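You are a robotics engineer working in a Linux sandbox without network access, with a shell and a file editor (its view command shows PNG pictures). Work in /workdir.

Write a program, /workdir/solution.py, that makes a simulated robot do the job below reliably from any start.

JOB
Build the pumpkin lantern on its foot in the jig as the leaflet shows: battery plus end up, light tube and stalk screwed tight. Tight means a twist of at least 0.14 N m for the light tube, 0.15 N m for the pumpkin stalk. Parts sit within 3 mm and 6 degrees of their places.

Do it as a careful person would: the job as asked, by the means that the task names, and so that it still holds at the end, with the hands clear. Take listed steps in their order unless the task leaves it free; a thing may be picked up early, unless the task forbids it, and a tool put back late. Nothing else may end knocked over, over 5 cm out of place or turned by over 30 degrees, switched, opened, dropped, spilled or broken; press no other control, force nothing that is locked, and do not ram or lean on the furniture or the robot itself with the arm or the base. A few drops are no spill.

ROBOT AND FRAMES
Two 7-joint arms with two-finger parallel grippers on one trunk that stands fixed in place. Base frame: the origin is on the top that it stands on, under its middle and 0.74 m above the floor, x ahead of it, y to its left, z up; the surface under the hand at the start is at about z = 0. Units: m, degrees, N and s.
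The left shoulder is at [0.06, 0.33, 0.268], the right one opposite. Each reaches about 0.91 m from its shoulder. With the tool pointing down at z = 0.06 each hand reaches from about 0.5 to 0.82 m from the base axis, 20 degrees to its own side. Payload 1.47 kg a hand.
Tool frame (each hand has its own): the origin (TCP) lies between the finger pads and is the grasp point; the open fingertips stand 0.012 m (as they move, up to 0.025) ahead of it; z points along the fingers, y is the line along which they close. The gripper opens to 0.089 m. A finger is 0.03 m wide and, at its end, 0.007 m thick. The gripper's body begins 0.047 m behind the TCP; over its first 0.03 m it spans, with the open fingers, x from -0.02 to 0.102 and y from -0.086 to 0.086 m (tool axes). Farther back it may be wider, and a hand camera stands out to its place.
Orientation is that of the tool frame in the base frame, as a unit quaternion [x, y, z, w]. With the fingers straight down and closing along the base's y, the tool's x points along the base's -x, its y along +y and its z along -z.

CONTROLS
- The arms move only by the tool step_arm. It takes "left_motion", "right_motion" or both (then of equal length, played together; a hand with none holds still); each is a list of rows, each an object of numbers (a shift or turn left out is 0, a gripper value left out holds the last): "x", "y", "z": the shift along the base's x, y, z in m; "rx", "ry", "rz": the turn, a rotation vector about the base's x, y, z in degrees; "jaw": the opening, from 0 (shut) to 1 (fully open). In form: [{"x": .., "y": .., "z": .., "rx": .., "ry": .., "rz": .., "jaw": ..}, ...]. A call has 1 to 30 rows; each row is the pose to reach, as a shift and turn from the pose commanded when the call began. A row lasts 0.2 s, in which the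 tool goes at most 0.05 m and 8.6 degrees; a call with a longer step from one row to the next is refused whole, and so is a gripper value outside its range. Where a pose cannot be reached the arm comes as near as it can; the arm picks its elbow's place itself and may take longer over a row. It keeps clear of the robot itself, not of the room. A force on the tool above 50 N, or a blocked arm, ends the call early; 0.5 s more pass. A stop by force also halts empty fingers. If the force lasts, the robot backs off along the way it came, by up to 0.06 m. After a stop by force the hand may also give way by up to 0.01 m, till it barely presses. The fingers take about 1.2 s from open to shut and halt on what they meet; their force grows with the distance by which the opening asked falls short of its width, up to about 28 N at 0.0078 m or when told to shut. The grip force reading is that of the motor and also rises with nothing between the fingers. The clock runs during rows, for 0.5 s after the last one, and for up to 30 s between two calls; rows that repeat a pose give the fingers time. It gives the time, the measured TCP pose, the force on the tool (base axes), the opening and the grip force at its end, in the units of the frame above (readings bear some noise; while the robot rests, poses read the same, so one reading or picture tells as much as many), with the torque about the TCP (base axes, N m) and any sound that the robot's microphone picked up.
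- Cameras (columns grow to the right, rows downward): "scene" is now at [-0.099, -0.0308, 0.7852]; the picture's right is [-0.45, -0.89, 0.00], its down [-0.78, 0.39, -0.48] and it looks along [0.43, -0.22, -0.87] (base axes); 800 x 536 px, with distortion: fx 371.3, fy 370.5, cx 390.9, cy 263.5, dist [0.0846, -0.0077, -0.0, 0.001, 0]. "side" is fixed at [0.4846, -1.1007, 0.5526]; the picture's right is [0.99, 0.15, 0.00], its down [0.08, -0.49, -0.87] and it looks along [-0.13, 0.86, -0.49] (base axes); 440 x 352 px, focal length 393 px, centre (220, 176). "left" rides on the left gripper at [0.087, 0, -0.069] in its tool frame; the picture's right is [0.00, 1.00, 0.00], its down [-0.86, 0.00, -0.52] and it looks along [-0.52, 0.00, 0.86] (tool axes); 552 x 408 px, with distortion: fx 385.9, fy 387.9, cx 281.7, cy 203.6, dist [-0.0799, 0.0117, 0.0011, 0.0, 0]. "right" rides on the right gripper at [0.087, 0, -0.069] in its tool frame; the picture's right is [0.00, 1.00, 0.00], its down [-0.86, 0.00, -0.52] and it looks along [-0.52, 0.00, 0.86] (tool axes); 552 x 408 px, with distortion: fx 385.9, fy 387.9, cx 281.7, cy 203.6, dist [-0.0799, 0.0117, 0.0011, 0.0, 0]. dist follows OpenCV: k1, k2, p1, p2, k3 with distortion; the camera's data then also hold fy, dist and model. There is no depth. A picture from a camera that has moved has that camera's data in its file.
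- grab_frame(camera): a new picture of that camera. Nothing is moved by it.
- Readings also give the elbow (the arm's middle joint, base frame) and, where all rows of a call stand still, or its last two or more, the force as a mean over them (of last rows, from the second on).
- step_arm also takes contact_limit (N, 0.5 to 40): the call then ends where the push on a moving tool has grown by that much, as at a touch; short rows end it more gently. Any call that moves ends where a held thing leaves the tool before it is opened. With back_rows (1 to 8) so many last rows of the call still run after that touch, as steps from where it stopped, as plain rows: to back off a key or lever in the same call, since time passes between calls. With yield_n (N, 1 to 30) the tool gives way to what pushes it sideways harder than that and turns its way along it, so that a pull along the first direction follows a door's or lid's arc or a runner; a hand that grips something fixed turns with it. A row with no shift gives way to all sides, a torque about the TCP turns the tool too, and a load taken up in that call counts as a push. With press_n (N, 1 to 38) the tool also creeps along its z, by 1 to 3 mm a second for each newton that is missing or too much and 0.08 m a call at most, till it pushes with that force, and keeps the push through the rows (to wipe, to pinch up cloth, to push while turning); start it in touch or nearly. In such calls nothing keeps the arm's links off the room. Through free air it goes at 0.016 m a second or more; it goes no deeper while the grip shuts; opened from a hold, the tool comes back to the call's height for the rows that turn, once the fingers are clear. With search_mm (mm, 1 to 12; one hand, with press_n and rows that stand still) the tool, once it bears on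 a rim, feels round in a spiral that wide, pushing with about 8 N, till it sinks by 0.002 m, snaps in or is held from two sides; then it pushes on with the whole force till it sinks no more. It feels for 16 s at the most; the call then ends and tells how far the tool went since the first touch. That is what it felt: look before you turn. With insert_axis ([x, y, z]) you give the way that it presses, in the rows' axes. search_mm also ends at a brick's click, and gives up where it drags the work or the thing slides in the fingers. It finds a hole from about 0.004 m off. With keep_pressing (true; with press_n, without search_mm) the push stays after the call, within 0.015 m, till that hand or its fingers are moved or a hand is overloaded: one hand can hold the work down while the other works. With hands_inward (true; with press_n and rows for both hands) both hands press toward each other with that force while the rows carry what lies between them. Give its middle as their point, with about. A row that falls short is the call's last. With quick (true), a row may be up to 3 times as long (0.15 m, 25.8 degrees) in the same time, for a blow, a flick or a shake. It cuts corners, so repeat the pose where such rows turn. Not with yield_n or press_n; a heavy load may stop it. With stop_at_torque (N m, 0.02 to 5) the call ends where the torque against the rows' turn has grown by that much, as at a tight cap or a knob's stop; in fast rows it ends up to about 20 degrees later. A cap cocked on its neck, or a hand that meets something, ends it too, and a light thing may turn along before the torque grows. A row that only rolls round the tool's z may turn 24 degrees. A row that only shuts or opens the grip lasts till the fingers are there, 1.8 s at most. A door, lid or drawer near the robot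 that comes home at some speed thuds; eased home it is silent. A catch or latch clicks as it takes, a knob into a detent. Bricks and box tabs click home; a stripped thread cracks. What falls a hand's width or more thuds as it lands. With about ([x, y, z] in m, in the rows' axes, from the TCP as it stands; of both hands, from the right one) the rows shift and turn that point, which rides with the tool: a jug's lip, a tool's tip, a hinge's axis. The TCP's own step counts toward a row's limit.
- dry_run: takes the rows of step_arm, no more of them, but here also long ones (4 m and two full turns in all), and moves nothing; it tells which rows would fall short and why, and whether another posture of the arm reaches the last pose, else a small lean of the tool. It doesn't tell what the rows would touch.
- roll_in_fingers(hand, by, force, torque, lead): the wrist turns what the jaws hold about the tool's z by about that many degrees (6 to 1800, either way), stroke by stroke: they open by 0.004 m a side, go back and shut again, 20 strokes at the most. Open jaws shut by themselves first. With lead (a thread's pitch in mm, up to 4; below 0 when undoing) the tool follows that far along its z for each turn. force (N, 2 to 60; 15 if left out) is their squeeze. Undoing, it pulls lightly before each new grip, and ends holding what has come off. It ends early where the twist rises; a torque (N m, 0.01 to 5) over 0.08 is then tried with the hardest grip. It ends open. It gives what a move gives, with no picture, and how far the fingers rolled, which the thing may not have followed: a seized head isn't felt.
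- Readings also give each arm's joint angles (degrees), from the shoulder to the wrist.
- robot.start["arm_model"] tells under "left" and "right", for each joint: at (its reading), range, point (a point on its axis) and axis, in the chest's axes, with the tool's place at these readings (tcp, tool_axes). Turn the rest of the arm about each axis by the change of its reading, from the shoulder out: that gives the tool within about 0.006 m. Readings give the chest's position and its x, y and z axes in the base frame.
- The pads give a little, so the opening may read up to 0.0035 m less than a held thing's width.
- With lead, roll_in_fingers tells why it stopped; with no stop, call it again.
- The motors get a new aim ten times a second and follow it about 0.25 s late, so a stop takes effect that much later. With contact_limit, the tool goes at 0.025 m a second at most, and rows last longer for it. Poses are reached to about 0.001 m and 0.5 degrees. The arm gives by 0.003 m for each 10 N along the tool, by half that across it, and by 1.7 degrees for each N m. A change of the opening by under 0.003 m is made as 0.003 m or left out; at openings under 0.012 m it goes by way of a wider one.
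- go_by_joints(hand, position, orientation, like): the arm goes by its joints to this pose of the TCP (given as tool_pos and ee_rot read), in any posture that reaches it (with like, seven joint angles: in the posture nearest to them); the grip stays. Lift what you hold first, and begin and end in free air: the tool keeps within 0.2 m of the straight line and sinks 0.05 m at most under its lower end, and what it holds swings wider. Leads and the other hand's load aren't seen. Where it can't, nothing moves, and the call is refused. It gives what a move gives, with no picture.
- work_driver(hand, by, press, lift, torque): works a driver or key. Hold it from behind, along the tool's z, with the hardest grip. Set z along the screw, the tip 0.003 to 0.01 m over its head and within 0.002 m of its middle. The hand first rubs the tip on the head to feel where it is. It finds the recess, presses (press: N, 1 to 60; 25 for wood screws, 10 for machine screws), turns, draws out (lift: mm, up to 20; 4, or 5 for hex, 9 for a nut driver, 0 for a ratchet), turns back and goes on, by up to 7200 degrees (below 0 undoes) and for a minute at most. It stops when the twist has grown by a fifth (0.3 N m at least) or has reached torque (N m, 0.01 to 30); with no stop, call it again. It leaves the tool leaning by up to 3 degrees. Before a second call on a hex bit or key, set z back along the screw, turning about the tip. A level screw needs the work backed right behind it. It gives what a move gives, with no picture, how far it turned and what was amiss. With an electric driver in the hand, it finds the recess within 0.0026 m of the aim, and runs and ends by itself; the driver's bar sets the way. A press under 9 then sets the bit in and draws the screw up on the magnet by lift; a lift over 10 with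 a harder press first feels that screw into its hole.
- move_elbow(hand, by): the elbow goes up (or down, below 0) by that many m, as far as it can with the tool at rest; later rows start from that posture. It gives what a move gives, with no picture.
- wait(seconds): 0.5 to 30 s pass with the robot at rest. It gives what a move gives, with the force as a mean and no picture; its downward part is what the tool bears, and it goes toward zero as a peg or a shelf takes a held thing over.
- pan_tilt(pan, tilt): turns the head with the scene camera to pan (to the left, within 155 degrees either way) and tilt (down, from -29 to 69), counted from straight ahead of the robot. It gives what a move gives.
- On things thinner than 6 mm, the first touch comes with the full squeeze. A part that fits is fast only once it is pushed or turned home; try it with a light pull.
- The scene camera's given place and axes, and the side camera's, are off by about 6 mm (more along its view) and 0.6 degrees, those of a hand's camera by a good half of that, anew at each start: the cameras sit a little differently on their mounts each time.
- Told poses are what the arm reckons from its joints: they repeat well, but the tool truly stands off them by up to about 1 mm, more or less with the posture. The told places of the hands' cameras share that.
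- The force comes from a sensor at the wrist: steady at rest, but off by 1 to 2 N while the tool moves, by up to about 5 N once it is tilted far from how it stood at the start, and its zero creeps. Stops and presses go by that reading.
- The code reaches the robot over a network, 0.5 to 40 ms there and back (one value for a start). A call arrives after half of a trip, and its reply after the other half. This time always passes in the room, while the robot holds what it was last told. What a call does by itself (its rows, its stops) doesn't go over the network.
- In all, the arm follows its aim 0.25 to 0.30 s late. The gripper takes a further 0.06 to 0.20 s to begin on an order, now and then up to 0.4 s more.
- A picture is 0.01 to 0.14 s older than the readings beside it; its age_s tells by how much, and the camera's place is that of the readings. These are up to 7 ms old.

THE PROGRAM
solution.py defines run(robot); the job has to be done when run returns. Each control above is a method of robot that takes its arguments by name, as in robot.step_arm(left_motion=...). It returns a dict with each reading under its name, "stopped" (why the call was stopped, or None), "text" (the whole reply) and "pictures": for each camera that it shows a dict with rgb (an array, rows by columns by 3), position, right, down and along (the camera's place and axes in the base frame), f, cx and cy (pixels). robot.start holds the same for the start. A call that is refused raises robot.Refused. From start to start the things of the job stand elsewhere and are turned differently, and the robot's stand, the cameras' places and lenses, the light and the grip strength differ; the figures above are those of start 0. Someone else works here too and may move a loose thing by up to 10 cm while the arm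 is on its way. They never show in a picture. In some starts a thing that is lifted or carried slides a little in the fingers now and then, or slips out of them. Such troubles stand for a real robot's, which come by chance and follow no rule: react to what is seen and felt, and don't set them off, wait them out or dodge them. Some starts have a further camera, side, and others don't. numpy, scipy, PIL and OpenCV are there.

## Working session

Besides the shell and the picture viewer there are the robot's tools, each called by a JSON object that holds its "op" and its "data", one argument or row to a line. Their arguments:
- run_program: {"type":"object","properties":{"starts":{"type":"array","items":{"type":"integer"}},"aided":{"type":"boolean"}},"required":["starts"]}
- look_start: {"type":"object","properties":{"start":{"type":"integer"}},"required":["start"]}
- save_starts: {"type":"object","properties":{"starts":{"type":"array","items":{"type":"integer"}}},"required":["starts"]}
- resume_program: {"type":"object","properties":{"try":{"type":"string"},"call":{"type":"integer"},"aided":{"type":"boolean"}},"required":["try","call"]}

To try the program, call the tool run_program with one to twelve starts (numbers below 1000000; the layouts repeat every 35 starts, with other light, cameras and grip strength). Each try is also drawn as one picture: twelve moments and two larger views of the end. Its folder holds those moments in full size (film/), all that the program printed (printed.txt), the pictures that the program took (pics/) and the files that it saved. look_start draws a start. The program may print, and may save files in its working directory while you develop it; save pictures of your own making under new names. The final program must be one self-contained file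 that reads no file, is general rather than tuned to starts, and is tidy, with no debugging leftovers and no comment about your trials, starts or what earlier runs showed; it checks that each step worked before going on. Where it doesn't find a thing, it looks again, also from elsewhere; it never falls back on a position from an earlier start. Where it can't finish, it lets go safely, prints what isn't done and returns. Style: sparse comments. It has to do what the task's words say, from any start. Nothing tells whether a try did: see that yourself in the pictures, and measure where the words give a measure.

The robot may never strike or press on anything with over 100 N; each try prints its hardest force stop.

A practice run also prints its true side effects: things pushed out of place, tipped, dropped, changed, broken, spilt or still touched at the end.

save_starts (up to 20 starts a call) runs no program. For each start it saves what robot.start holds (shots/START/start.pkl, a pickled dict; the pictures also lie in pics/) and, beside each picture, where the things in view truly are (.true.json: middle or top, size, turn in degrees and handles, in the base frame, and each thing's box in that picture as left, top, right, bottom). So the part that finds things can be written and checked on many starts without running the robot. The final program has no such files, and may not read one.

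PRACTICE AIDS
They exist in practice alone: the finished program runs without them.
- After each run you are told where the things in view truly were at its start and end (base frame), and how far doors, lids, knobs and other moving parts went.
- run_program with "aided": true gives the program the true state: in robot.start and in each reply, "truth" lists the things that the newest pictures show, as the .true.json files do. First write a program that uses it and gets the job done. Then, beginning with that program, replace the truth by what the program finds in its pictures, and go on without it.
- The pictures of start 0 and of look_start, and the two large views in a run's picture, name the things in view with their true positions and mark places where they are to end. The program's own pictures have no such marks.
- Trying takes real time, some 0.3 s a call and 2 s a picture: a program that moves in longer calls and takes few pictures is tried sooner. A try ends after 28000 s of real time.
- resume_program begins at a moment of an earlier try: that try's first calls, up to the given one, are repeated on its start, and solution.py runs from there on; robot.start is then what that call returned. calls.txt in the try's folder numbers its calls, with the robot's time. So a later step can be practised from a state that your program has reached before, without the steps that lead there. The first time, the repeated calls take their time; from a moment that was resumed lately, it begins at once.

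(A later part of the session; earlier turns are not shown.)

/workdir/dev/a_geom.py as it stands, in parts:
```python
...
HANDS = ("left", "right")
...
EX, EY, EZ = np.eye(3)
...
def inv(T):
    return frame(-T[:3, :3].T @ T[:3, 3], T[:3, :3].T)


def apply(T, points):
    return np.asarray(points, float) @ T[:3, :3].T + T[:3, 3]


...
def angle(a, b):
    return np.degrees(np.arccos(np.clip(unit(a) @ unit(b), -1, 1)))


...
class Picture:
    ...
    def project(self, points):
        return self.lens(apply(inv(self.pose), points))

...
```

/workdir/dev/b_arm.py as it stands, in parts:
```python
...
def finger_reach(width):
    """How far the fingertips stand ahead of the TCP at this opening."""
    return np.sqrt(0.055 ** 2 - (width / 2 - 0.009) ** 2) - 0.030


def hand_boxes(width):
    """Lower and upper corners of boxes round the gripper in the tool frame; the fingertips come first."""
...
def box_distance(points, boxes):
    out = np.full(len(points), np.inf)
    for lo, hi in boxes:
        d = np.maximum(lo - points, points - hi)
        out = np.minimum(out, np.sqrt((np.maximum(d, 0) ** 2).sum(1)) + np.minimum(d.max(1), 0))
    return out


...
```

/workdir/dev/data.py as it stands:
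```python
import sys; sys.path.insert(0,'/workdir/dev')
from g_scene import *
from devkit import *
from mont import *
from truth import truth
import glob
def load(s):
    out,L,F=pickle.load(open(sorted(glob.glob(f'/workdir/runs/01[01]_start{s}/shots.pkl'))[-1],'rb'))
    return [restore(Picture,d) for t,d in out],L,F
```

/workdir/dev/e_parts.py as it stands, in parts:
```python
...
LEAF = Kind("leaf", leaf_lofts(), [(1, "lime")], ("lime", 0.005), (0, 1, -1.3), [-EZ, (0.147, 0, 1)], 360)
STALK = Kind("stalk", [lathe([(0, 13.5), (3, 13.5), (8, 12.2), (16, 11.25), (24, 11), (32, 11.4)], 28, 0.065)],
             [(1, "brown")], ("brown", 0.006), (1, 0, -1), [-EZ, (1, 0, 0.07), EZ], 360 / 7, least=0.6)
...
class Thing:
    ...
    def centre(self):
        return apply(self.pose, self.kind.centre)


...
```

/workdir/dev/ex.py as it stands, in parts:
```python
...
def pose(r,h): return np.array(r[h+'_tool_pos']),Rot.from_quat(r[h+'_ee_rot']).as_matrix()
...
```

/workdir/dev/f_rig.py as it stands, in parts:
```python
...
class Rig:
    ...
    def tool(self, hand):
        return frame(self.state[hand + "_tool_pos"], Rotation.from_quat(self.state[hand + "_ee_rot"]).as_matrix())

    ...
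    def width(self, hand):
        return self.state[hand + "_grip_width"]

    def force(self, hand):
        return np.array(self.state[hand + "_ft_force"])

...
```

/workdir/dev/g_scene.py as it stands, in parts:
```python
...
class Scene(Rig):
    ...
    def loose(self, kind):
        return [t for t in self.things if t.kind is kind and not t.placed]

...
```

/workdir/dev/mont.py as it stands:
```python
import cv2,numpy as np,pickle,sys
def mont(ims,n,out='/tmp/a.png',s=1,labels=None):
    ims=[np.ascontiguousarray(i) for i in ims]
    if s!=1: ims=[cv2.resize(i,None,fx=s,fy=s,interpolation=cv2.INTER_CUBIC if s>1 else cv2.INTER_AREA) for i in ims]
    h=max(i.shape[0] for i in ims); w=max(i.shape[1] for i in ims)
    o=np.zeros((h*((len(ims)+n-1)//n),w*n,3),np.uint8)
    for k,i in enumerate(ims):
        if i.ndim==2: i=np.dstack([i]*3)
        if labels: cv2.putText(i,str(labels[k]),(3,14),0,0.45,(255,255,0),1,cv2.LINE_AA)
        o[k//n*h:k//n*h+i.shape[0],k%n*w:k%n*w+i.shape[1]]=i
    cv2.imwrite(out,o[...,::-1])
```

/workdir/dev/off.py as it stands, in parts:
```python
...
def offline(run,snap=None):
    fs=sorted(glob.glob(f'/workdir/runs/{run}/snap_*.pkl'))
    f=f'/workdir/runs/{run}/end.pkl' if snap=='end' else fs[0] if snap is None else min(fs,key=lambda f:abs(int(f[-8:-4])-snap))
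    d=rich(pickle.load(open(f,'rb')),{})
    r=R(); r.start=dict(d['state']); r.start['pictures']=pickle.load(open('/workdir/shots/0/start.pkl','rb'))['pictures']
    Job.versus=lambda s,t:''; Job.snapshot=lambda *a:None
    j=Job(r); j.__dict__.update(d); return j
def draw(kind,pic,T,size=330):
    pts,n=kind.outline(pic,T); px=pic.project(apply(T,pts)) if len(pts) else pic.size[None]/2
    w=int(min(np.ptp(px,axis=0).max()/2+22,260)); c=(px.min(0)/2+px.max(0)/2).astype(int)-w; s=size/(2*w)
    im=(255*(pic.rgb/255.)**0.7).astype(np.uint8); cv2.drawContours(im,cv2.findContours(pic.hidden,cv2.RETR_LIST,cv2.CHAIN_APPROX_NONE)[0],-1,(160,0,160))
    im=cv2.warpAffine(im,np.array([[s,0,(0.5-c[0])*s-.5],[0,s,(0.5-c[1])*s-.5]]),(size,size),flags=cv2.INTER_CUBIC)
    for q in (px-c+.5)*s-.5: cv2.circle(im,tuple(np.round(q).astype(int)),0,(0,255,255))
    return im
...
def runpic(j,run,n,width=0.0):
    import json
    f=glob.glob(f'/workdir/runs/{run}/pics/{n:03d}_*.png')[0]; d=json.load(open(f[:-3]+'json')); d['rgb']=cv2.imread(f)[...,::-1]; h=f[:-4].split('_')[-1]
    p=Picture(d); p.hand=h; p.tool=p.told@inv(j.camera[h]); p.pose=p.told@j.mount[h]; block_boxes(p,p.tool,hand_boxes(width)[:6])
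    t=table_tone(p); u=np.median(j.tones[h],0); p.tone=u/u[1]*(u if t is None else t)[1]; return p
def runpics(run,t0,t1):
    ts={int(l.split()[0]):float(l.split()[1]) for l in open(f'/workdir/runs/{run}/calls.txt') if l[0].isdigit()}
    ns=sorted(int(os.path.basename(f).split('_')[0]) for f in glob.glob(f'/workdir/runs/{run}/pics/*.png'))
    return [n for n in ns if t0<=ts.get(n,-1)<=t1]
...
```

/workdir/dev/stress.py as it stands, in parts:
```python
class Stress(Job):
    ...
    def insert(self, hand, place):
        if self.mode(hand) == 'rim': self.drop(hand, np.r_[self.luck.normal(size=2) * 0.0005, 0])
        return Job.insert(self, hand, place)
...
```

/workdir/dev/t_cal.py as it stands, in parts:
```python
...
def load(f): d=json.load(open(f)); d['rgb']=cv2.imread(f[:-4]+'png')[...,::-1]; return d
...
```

```bash
cd /workdir/dev; python3 off.py 038_start18 1025 2; ls ../runs/038_start18/film; cat > /tmp/t.py <<'E'
import sys; sys.path.insert(0,'/workdir/dev')
from off import *
for t in (1025,1046,1065,1134,1153):
    j=offline('038_start18',t)
    for h in HANDS:
        T=j.tool(h)
        if T[2,3]<0.1:
            leaf=j.loose(LEAF)[0]
            print(t,h,T[:3,3],T[:3,0],T[:3,1],j.width(h),j.force(h),j.state[h+'_moment'], 'leaf',leaf.pose[:3,3],leaf.pose[:3,0])
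            for name,pts in list(j.solids.items())+[(x.kind.name,apply(x.pose,x.kind.points)) for x in j.things]:
                if len(pts):
                    loc=apply(inv(T),pts); d=box_distance(loc,hand_boxes(j.width(h)))
                    if d.min()<0.02: print('   ',name,d.min(),loc[np.unravel_index(d.argmin(),d.shape)[0]])
print(hand_boxes(0.046))
E
python3 /tmp/t.py
```

```text
battery [0.33 0.2  0.03] q0.83 s1.00 True 0
lobe [0.33 0.15 0.06] q0.90 s0.89 True 0
lobe [0.29 0.18 0.06] q0.88 s0.90 True 0
lobe [0.33 0.25 0.06] q0.91 s0.87 True 0
lobe [0.29 0.23 0.06] q0.90 s0.88 True 0
lobe [0.37 0.17 0.06] q0.90 s0.87 True 0
crown [0.33 0.2  0.11] q0.87 s0.89 True 0
light tube [0.33 0.2  0.07] q0.74 s0.98 True 0
lobe [0.37 0.22 0.06] q0.80 s0.90 True 0
leaf [0.39 0.07 0.01] q0.74 s1.00 False 4
stalk [ 0.44 -0.09  0.01] q0.95 s0.50 False 0
00_0s.png
01_31s.png
02_74s.png
03_112s.png
04_158s.png
05_225s.png
06_446s.png
07_616s.png
08_800s.png
09_940s.png
10_1101s.png
11_1284s.png
1025 left [0.41 0.07 0.03] [ 1.   -0.01 -0.01] [-0.01 -1.    0.  ] 0.0461 [-0.7  0.   0.5] [-0.02, -0.06, 0.02] leaf [0.37 0.07 0.01] [ 0.99 -0.   -0.15]
    wood 0.0043763373918448666 [0.02 0.03 0.02]
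    leaf 0.007981015724448195 [-0.01 -0.02  0.03]
1046 right [0.41 0.07 0.03] [-1.    0.01  0.01] [ 0.01  1.   -0.01] 0.0461 [-0.1 -1.   1.2] [0.04, 0.08, -0.01] leaf [0.37 0.07 0.01] [ 0.99 -0.01 -0.15]
    wood 0.005578881845918087 [-0.01 -0.04  0.02]
    leaf 0.007767958080894306 [ 0.01 -0.02  0.03]
1065 left [0.41 0.07 0.03] [-1. -0. -0.] [-0.  1.  0.] 0.0461 [-0.6 -0.4  0.3] [0.03, -0.08, 0.04] leaf [0.37 0.07 0.01] [ 0.99  0.01 -0.15]
    wood 0.005287041814790255 [ 0.01 -0.04  0.02]
    leaf 0.008016574951014743 [0.01 0.02 0.03]
1134 left [0.42 0.07 0.03] [-1.   -0.04  0.  ] [-0.04  1.    0.  ] 0.0387 [-0.5 -0.6  0.5] [0.04, -0.05, 0.03] leaf [0.39 0.07 0.01] [ 0.99  0.04 -0.15]
    wood 0.0035921077886446502 [ 0.01 -0.03  0.02]
    leaf 0.004368475163859739 [0.01 0.02 0.03]
1153 right [0.42 0.07 0.03] [ 1.    0.03 -0.  ] [ 0.03 -1.    0.01] 0.039 [-0.2 -0.5  0.9] [0.01, -0.01, -0.01] leaf [0.38 0.07 0.01] [ 0.99  0.04 -0.14]
    wood 0.004096454870628395 [-0.01  0.03  0.02]
    leaf 0.005049999834343246 [-0.01  0.02  0.03]
[[[-0.01  0.02 -0.01]
  [ 0.01  0.03  0.02]]

 [[-0.01 -0.03 -0.01]
  [ 0.01 -0.02  0.02]]

 [[-0.02  0.02 -0.04]
  [ 0.02  0.04 -0.01]]

 [[-0.02 -0.04 -0.04]
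  [ 0.02 -0.02 -0.01]]

 [[-0.01  0.02 -0.1 ]
  [ 0.01  0.07 -0.04]]

 [[-0.01 -0.07 -0.1 ]
  [ 0.01 -0.02 -0.04]]

 [[-0.03 -0.05 -0.1 ]
  [ 0.03  0.05 -0.05]]

 [[-0.04 -0.05 -0.19]
  [ 0.04  0.05 -0.1 ]]

 [[-0.06 -0.02 -0.12]
  [-0.03  0.02 -0.08]]

 [[ 0.07 -0.02 -0.1 ]
  [ 0.1   0.02 -0.07]]

 [[ 0.03 -0.01 -0.13]
  [ 0.07  0.01 -0.09]]]
```

View /workdir/runs/038_start18/film.png

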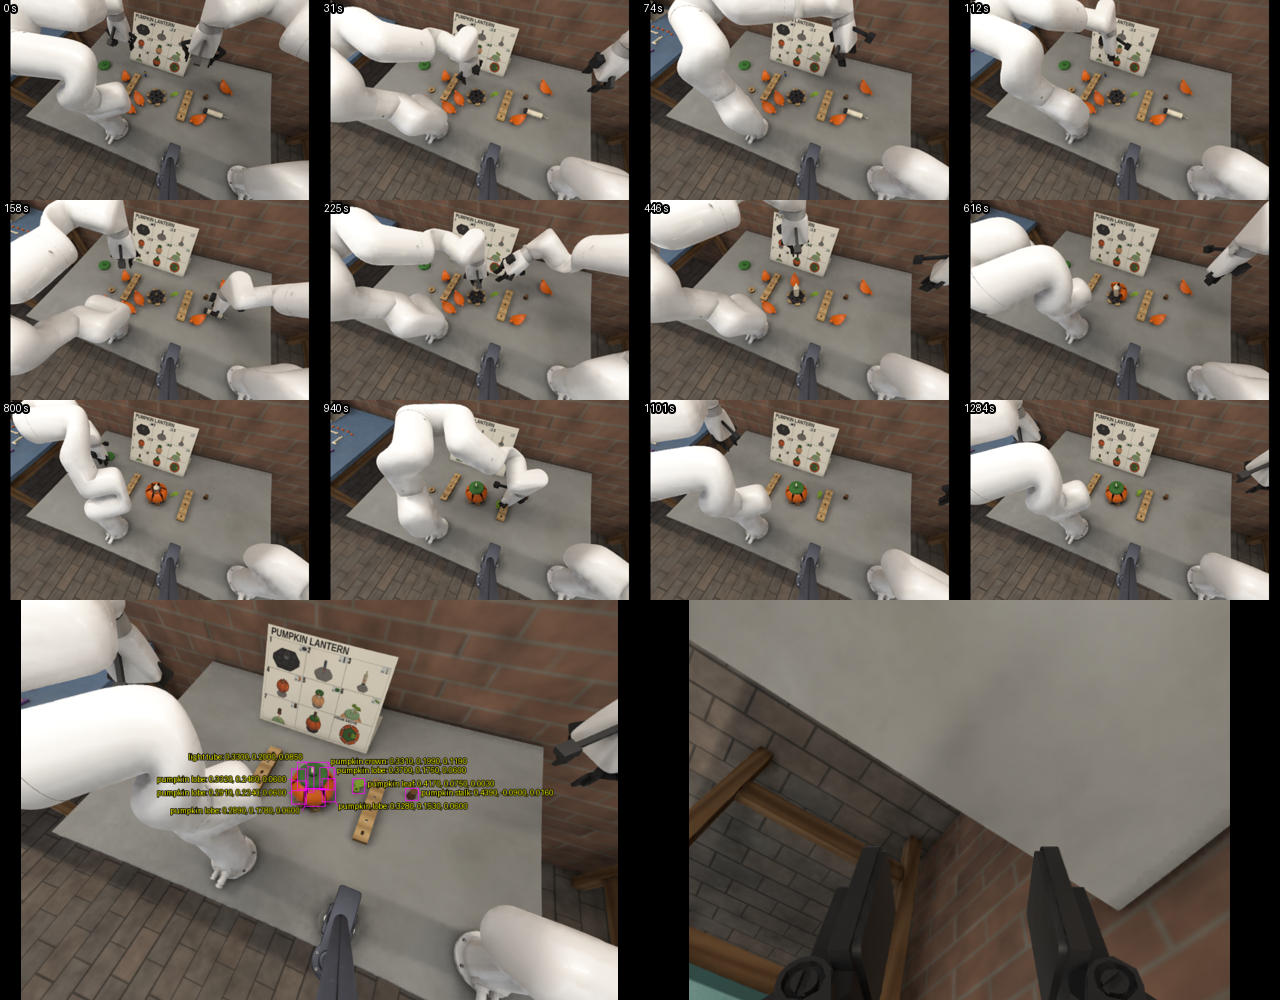

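```bash
cd /workdir/dev; cat > /tmp/t.py <<'E'
import sys; sys.path.insert(0,'/workdir/dev')
from off import *
np.set_printoptions(precision=4)
for t in (1025,1046,1065,1134,1153):
    j=offline('038_start18',t)
    for h in HANDS:
        T=j.tool(h)
        if T[2,3]<0.1: print(T[:3,3],j.width(h),T[2,3]-finger_reach(j.width(h)))
j=offline('038_start18',1025)
ns=runpics('038_start18',1005,1065); print(ns)
ims=[]
for n in ns[:6]:
    p=runpic(j,'038_start18',n,0.046); im=(255*(p.rgb/255.)**0.7).astype(np.uint8).copy()
    w=j.solids['wood']; w=w[w[:,2]>0.015]
    for q in p.project(w): cv2.circle(im,tuple(np.round(q).astype(int)),0,(255,0,255))
    ims.append(im)
mont(ims,3)
E
python3 /tmp/t.py; python3 - <<'E'
import json
d=json.load(open('/workdir/shots/18/pics/000_scene.true.json')) if __import__('os').path.exists('/workdir/shots/18/pics/000_scene.true.json') else None
print([ (t['name'],t.get('size')) for t in (d if isinstance(d,list) else d.get('things',[]))] if d else __import__('os').listdir('/workdir/shots/18/pics'))
E
```

```text
[0.4091 0.0711 0.0339] 0.0461 0.010724841326047743
[0.4083 0.0724 0.0328] 0.0461 0.009624841326047746
[0.4089 0.0718 0.0338] 0.0461 0.01062484132604774
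[0.4202 0.0669 0.0344] 0.0387 0.01038261853810387
[0.4195 0.0676 0.0338] 0.039 0.00981157531470287
[605, 608, 613, 617, 623]
[('battery', [0.014, 0.014, 0.05]), ('pumpkin lobe', [0.039, 0.06, 0.112]), ('pumpkin lobe', [0.039, 0.06, 0.112]), ('pumpkin lobe', [0.039, 0.06, 0.112]), ('pumpkin lobe', [0.039, 0.06, 0.112]), ('pumpkin lobe', [0.039, 0.06, 0.112]), ('pumpkin lobe', [0.039, 0.06, 0.112]), ('pumpkin crown', [0.088, 0.087, 0.024]), ('pumpkin leaf', [0.063, 0.032, 0.008]), ('light tube', [0.033, 0.032, 0.133]), ('pumpkin stalk', [0.027, 0.027, 0.032]), ('lantern leaflet', [0.42, 0.193, 0.265]), ('lantern foot', [0.092, 0.106, 0.032])]
```

View /tmp/a.png

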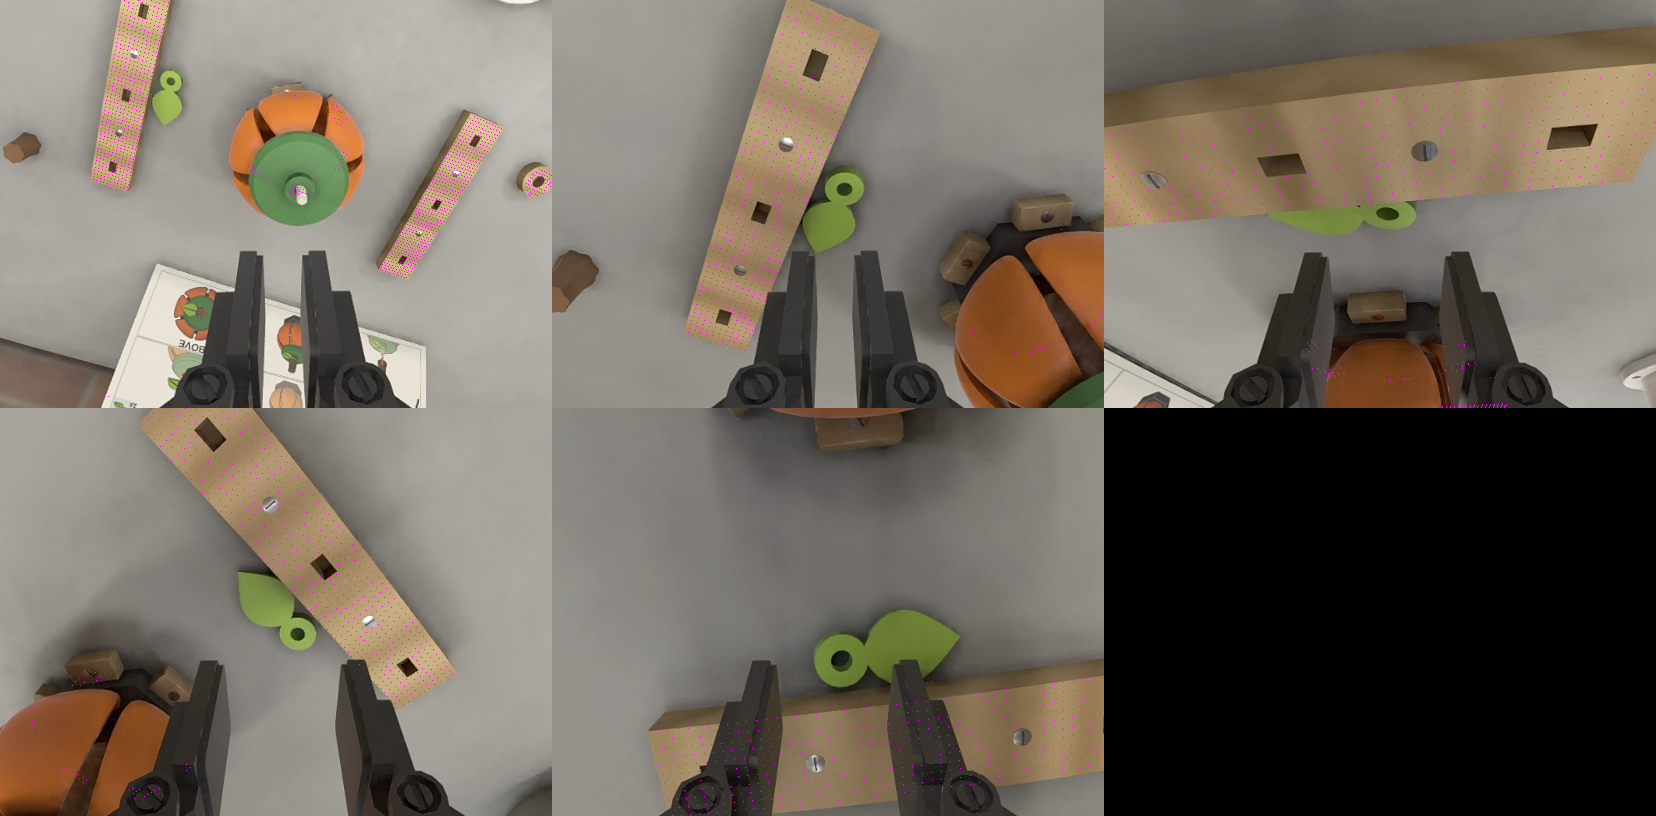

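```bash
cd /workdir/dev; cat > /tmp/t.py <<'E'
import sys; sys.path.insert(0,'/workdir/dev')
from off import *
run='038_start19'
for t in (1787,1799):
    j=offline(run,t)
    print(t,[(x.centre(),round(x.quality,2),round(x.shown,2),x.misses,angle(x.pose[:3,2],EZ)) for x in j.loose(STALK)])
ns=runpics(run,1760,1800); print(ns)
ims=[]
for n in ns[:6]:
    p=runpic(j,run,n,0.03); ims.append((255*(p.rgb/255.)**0.7).astype(np.uint8).copy())
run='038_start17'
j=offline(run,1588)
for tag,t,kind,pics,T,*_ in j.LOG[-2:]:
    for p in pics: ims.append(draw(kind,p,T,408))
mont([cv2.resize(i,(408,408)) if i.shape[1]==408 else i[:,72:480] for i in ims],4)
E
python3 /tmp/t.py
```

```text
1787 [(array([-0.2 ,  0.16,  0.01]), np.float64(0.71), np.float64(0.61), 0, np.float64(0.014090399389395108)), (array([ 0.98, -0.53,  0.01]), np.float64(0.66), np.float64(0.66), 0, np.float64(0.015208077182489357))]
1799 [(array([ 0.98, -0.53,  0.01]), np.float64(0.66), np.float64(0.66), 0, np.float64(0.015208077182489357))]
[929, 932, 937]
```

View /tmp/a.png

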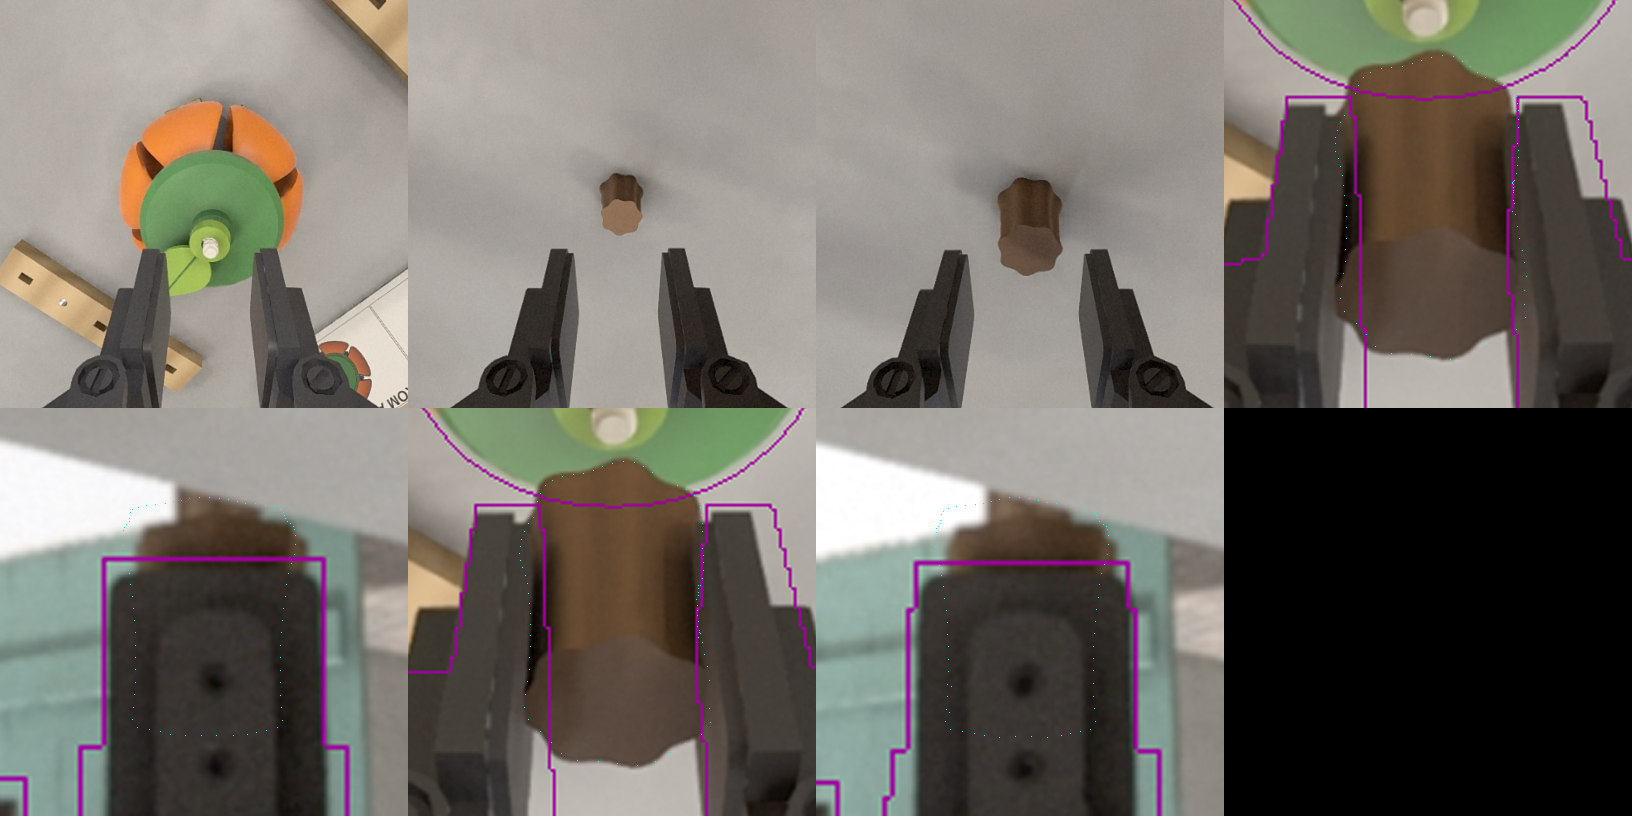

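```bash
cd /workdir/dev; tail -3 ../runs/038_start19/calls.txt | cut -c1-150; ls ../runs/038_start19/pics/*.png | tail -12;  ls ../runs/038_start19/pics/ | sort -n | grep png | tail -8;  cat > /tmp/t.py <<'E'
import sys; sys.path.insert(0,'/workdir/dev')
from off import *
run='038_start19'
j=offline(run,1787)
ns=sorted(int(os.path.basename(f).split('_')[0]) for f in glob.glob(f'/workdir/runs/{run}/pics/*.png'))
ims=[]
for n in ns[-6:]:
    p=runpic(j,run,n,0.03); ims.append((255*(p.rgb/255.)**0.7).astype(np.uint8).copy())
mont(ims,3,labels=[str(n) for n in ns[-6:]])
E
python3 /tmp/t.py
```

```text
949 1806.0 s go_by_joints
950 1807.8 s go_by_joints
951 1830.0 s go_by_joints
../runs/038_start19/pics/929_right.png
../runs/038_start19/pics/932_right.png
../runs/038_start19/pics/937_right.png
../runs/038_start19/pics/950_right.png
../runs/038_start19/pics/953_right.png
../runs/038_start19/pics/958_right.png
../runs/038_start19/pics/965_right.png
../runs/038_start19/pics/969_left.png
../runs/038_start19/pics/972_right.png
../runs/038_start19/pics/979_right.png
../runs/038_start19/pics/984_right.png
../runs/038_start19/pics/992_right.png
969_left.png
972_right.png
979_right.png
984_right.png
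992_right.png
1001_right.png
1006_right.png
1013_left.png
```

View /tmp/a.png

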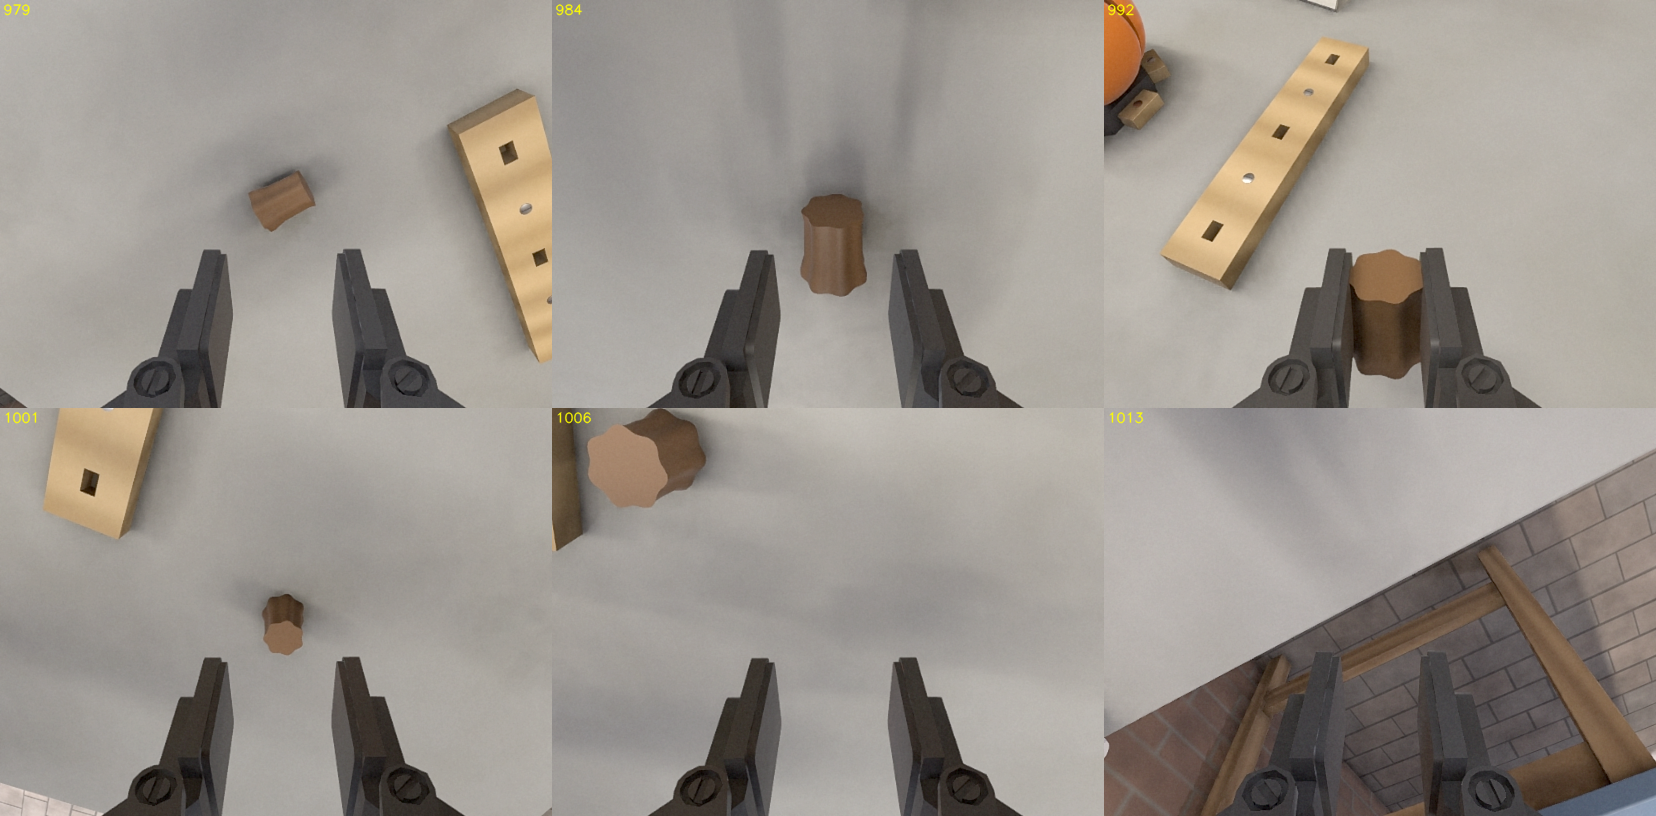

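```bash
cd /workdir/dev; sed -n 1,75p d_see.py; cat t_det.py
```

```text
from c_fit import *
#<<<


# ---------------------------------------------------------------- colours

def pixel_grid(pic, step):
    return np.stack(np.meshgrid(*[np.arange(step // 2, n, step) for n in pic.size]), -1).reshape(-1, 2)


def table_tone(pic):
    """The colour of the bare top in this picture, or None if too little of it shows."""
    grid = pixel_grid(pic, 8)
    c = cv2.blur(pic.rgb, (5, 5))[grid[:, 1], grid[:, 0]] + 1.0
    x, y, _ = pic.on_plane(grid, 0).T
    grey = ((x > 0) & (x < 0.8) & (abs(y) < 0.6) & (c.min(1) > 0.72 * c.max(1)) & (c[:, 1] > 50) & (c.max(1) < 215)
            & (pic.hidden[grid[:, 1], grid[:, 0]] == 0))
    return np.median(c[grey] / c[grey, 1:2], 0) * np.median(c[grey, 1]) if grey.sum() > 150 else None


def closed(mask, size):
    return cv2.morphologyEx(mask.astype(np.uint8), cv2.MORPH_CLOSE, cv2.getStructuringElement(cv2.MORPH_ELLIPSE, (size, size)))


def colour(pic, name):
    """The mask of one colour class, after balancing white on the top."""
    if "hsv" not in pic.cache:
        smooth = (cv2.GaussianBlur(pic.rgb.astype(np.float32), (0, 0), 0.8) + 1) / pic.tone.astype(np.float32)
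        pic.cache["hsv"] = cv2.split(cv2.cvtColor(smooth, cv2.COLOR_RGB2HSV))
    if name not in pic.cache:
        h, s, v = pic.cache["hsv"]
        rules = {
            "orange": lambda: (h > 6) & (h < 29) & ((s > 0.64) & (v > 0.5) | (s > 0.45) & (v > 1.25)),
            "brown": lambda: (h > 12) & (h < 30.5) & (s > np.where(v < 0.45, 0.19, 0.3)) & (s < 0.68) & (v < 1.15),
            "wood": lambda: (h > 30.5) & (h < 44) & (s > 0.27) & (s < 0.62) & (v > 0.75),
            "lime": lambda: (h > 68) & (h < 99) & (s > 0.38),
            "green": lambda: (h > 99) & (h < 140) & (s > 0.22),
            "cream": lambda: (s < 0.25) & (v > 1.36) | (v > 0.48) & (s > 0.065) & (s < 0.33) & (h > 22) & (h < 65),
            "blue": lambda: closed((h > 205) & (h < 255) & (s > 0.2) & (v > 0.22), 9),
            "gold": lambda: closed((h > 26) & (h < 52) & (s > 0.3), 7),
            "black": lambda: (s < 0.3) & (v < 0.68)}
        pic.cache[name] = rules[name]().astype(np.float32)
    return pic.cache[name]


def light(pic):
    """The picture in linear light, where a blurred edge stays in its place."""
    if "light" not in pic.cache:
        pic.cache["light"] = (((pic.rgb + 1.0) / pic.tone) ** 2.2).astype(np.float32)
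    return pic.cache["light"]


def hull_mask(pic, points):
    local = apply(inv(pic.pose), points)
    ahead = local[:, 2] > 0.35 * np.linalg.norm(local, axis=1)
    mask = np.zeros(pic.size[::-1], np.uint8)
    if ahead.sum() > 2:
        cv2.fillConvexPoly(mask, cv2.convexHull(np.round(pic.lens(local[ahead])).astype(np.int32)), 1)
    return mask


def grown(mask, size):
    return cv2.dilate(mask, np.ones((size, size), np.uint8))


def block(pic, points, mask=None):
    """Enters the hull of these points, or a mask of them, in the picture's depth."""
    where = grown(hull_mask(pic, points) if mask is None else mask, 7) > 0
    pic.depth[where] = np.minimum(pic.depth[where], np.linalg.norm(points - pic.pose[:3, 3], axis=1).min())


def block_boxes(pic, T, boxes):
    eye = apply(inv(T), pic.pose[:3, 3])
    for lo, hi in boxes:
        y, x = np.nonzero(hull_mask(pic, apply(T, box_points(lo, hi, 0.015)))[::2, ::2])
from data import *
NAME={'battery':BATTERY,'pumpkin lobe':LOBE,'light tube':TUBE,'pumpkin crown':CROWN,'pumpkin leaf':LEAF,'pumpkin stalk':STALK}
def mid(t):
    V=t.kind.shape.vertices; return apply(t.pose,(V.min(0)+V.max(0))/2)
class R: pass
for s in map(int,sys.argv[1:]):
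    P,L,F=load(s); r=R(); r.start=pickle.load(open(f'/workdir/shots/{s}/start.pkl','rb'))
    sc=Scene(r); sc.set_leaflet((L[0,3],L[1,3],bearing(L[:3,0]))); sc.foot=F
    t0=time.time()
    for p in P: p.fixed=None; p.parts={}
    for p in P: sc.observe([p])
    print(s,'time',round(time.time()-t0,1),len(P),'wood',len(sc.solids['wood']))
    rest=list(sc.things); o=''
    for t in truth(s):
        if t['name'] not in NAME: continue
        c=[u for u in rest if u.kind is NAME[t['name']] and np.linalg.norm(mid(u)-t['centre'])<0.03]
        if not c: o+=f" MISS {t['name']}{t['centre']};"; continue
        u=min(c,key=lambda u:np.linalg.norm(mid(u)-t['centre'])); rest.remove(u)
        o+=f" {u.kind.name[:4]} {np.linalg.norm(mid(u)-t['centre'])*1000:.0f}mm q{u.quality:.2f} t{angle(u.pose[:3,2],EZ):.0f}/{t['tilt']}"+(f" x{angle(u.pose[:3,0],-EZ):.0f}" if u.kind is LOBE else '')+';'
    print(o); print('  extra',[(u.kind.name,mid(u),round(u.quality,2)) for u in rest])
```

```bash
cd /workdir/dev; cat ed.py; sed -n 1,200p b_arm.py | grep -n "def \|class " ; grep -n "def " a_geom.py; sed -n '/^class Space/,$p' b_arm.py | head -90
```

```text
def sub(f,old,new,n=1):
    s=open('/workdir/dev/'+f).read()
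    assert s.count(old)>=1,(f,old)
    assert n==0 or s.count(old)==n,(f,old,s.count(old))
    open('/workdir/dev/'+f,'w').write(s.replace(old,new))
def between(f,a,b,new):
    s=open('/workdir/dev/'+f).read()
    i=s.index(a); j=s.index(b,i) if b else len(s)
    open('/workdir/dev/'+f,'w').write(s[:i]+new+s[j:])
22:def finger_reach(width):
27:def hand_boxes(width):
42:class Arm:
45:    def __init__(self, model, chest):
63:    def links(self, q):
75:    def tool(self, q):
78:    def spheres(self, links):
82:    def jacobian(self, links):
90:    def solve(self, goals, q, swivel=None, rounds=12):
115:    def postures(self, goals):
131:    def strain(self, q):
139:def box_points(lo, hi, step):
146:def box_corners(boxes):
151:def box_distance(points, boxes):
159:def hand_points(width, step=0.012):
163:def mast_points():
172:class Space:
175:    def __init__(self, arm, points, balls, walls, width, load=None, margin=0.02, floor=0.08):
183:    def near_hand(self, tools, points, radii):
196:    def hand_slack(self, tools):
9:def bare(p): p = copy.copy(p); p.cache = {}; return p  # DBG
11:def log(*a): print(f"[{NOW[0]:.0f}]", *a, file=open("log.txt", "a"))  # DBG
20:def unit(v):
25:def turn(axis, degrees):
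29:def rotvec(R):
33:def frame(p=(0, 0, 0), R=np.eye(3)):
39:def inv(T):
43:def apply(T, points):
47:def shifted(T, by):
51:def twist(d):
55:def axes(z, x):
62:def heading(degrees):
66:def bearing(v):
70:def angle(a, b):
74:def wrap(degrees, period=360.0):
78:def gap(A, B):
83:def blend(A, B, s):
92:    def __init__(self, data):
106:    def hidden(self):
109:    def lens(self, local):
119:    def project(self, points):
122:    def rays(self, pixels):
127:    def on_plane(self, pixels, z):
131:    def inside(self, pixels, margin=0):
class Space:
    """What one arm has to keep clear of. Slack is the room left beyond the margins, in m."""

    def __init__(self, arm, points, balls, walls, width, load=None, margin=0.02, floor=0.08):
        self.arm, self.points, self.balls, self.walls = arm, points, balls, walls
        self.tree = cKDTree(points)
        self.boxes, self.load, self.margin, self.floor = hand_boxes(width), load, margin, floor
        self.corners = box_corners(self.boxes).reshape(-1, 3)
        if load is not None:
            self.corners = np.vstack([self.corners, load])

    def near_hand(self, tools, points, radii):
        """Distance from the gripper to the nearest of these spheres, up to about 0.03 m."""
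        if len(tools) > 100:
            return np.concatenate([self.near_hand(half, points, radii) for half in np.array_split(tools, 2)])
        middle = tools[:, :3, 3] - 0.075 * tools[:, :3, 2]
        square = (points ** 2).sum(1) - 2 * middle @ points.T + (middle ** 2).sum(1)[:, None]
        i, j = np.nonzero(square < (0.16 + radii) ** 2)
        local = np.einsum("nk,nkj->nj", points[j] - tools[i, :3, 3], tools[i, :3, :3])
        near = np.all(abs(local - [0.023, 0, -0.082]) < [0.111, 0.117, 0.138] + radii[j, None], axis=1)
        out = np.full(len(tools), 0.03)
        np.minimum.at(out, i[near], box_distance(local[near], self.boxes) - radii[j[near]])
        return out

    def hand_slack(self, tools):
        tools = np.asarray(tools)
        corners = self.corners @ tools[:, :3, :3].transpose(0, 2, 1) + tools[:, None, :3, 3]
        slack = [self.near_hand(tools, self.points, np.zeros(len(self.points))) - self.margin,
                 self.near_hand(tools, self.balls[:, :3], self.balls[:, 3]) - 0.015,
                 corners[..., 2].min(1) - self.floor]
        slack += [(corners @ normal).min(1) - offset for normal, offset in self.walls]
        if self.load is not None:
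            load = corners[:, -len(self.load):]
            slack.append(self.tree.query(load, distance_upper_bound=0.05)[0].min(1) - self.margin)
            slack.append((np.linalg.norm(load[:, :, None] - self.balls[:, :3], axis=3) - self.balls[:, 3]).min((1, 2)) - 0.01)
        return np.min(slack, axis=0)

    def slack(self, q):
        arm = self.arm
        links = arm.links(np.atleast_2d(q))
        tools, centres = links[:, 7] @ arm.rest, arm.spheres(links)
        moving, radii = centres[:, arm.link >= 2], arm.radii[arm.link >= 2]
        slack = [self.hand_slack(tools), (moving[..., 2] - radii).min(1) - 0.04,
                 (self.tree.query(moving, distance_upper_bound=0.12)[0] - radii).min(1) - 0.018,
                 (np.linalg.norm(moving[:, :, None] - self.balls[:, :3], axis=3)
                  - radii[:, None] - self.balls[:, 3]).min((1, 2)) - 0.02]
        slack += [(moving @ normal - radii).min(1) - offset for normal, offset in self.walls]
        low, high = arm.link <= 2, arm.link >= 5
        slack.append((np.linalg.norm(centres[:, high, None] - centres[:, None, low], axis=3)
                      - arm.radii[high, None] - arm.radii[low]).min((1, 2)) - 0.008)
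        own = arm.link <= 4
        local = (centres[:, own] - tools[:, None, :3, 3]) @ tools[:, :3, :3]
        reach = box_distance(local.reshape(-1, 3), self.boxes).reshape(len(tools), -1)
        if self.load is not None:
            reach = np.minimum(reach, np.linalg.norm(local[:, :, None] - self.load, axis=3).min(2))
        slack.append((reach - arm.radii[own]).min(1) - 0.012)
        return np.min(slack, axis=0)

    def route(self, start, goal, rng, plain=True):
        """Joint waypoints from start to goal, or None. Plain ways, straight or over the top, are tried first."""
        ends = self.slack(np.array([start, goal]))
        if ends[1] < -0.012:
            return None

        def free_part(a, b):
            q = np.linspace(a, b, int(np.abs(b - a).max() / 0.035) + 2)
            near = [np.abs(q - end).max(1) < 0.35 for end in (start, goal)]
            allowed = np.minimum(near[0] * min(ends[0], 0), near[1] * min(ends[1], 0)) - 0.003
            bad = np.flatnonzero(self.slack(q) < allowed)
            return (True, b) if not len(bad) else (False, q[max(bad[0] - 2, 0)])

        def shortened(path):
            out, i = [], 0
            while i < len(path) - 1:
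                i = next((j for j in range(len(path) - 1, i, -1) if free_part(path[i], path[j])[0]), None)
                if i is None:
                    return None
                out.append(path[i])
            return out

        for lift in (0, 0.06, 0.12, 0.2) if plain else ():
            q = np.linspace(start, goal, 3)
            tools = self.arm.tool(q)
            tools[:, 2, 3] = np.maximum(tools[:, 2, 3], tools[::2, 2, 3].min()) + lift
            path = shortened([start, *self.arm.solve(tools, q)[0], goal])
            if path:
                return path
        trees = [[[start]], [[goal]]]
        for k in range(300):
            this, that = trees[k % 2], trees[1 - k % 2]
```

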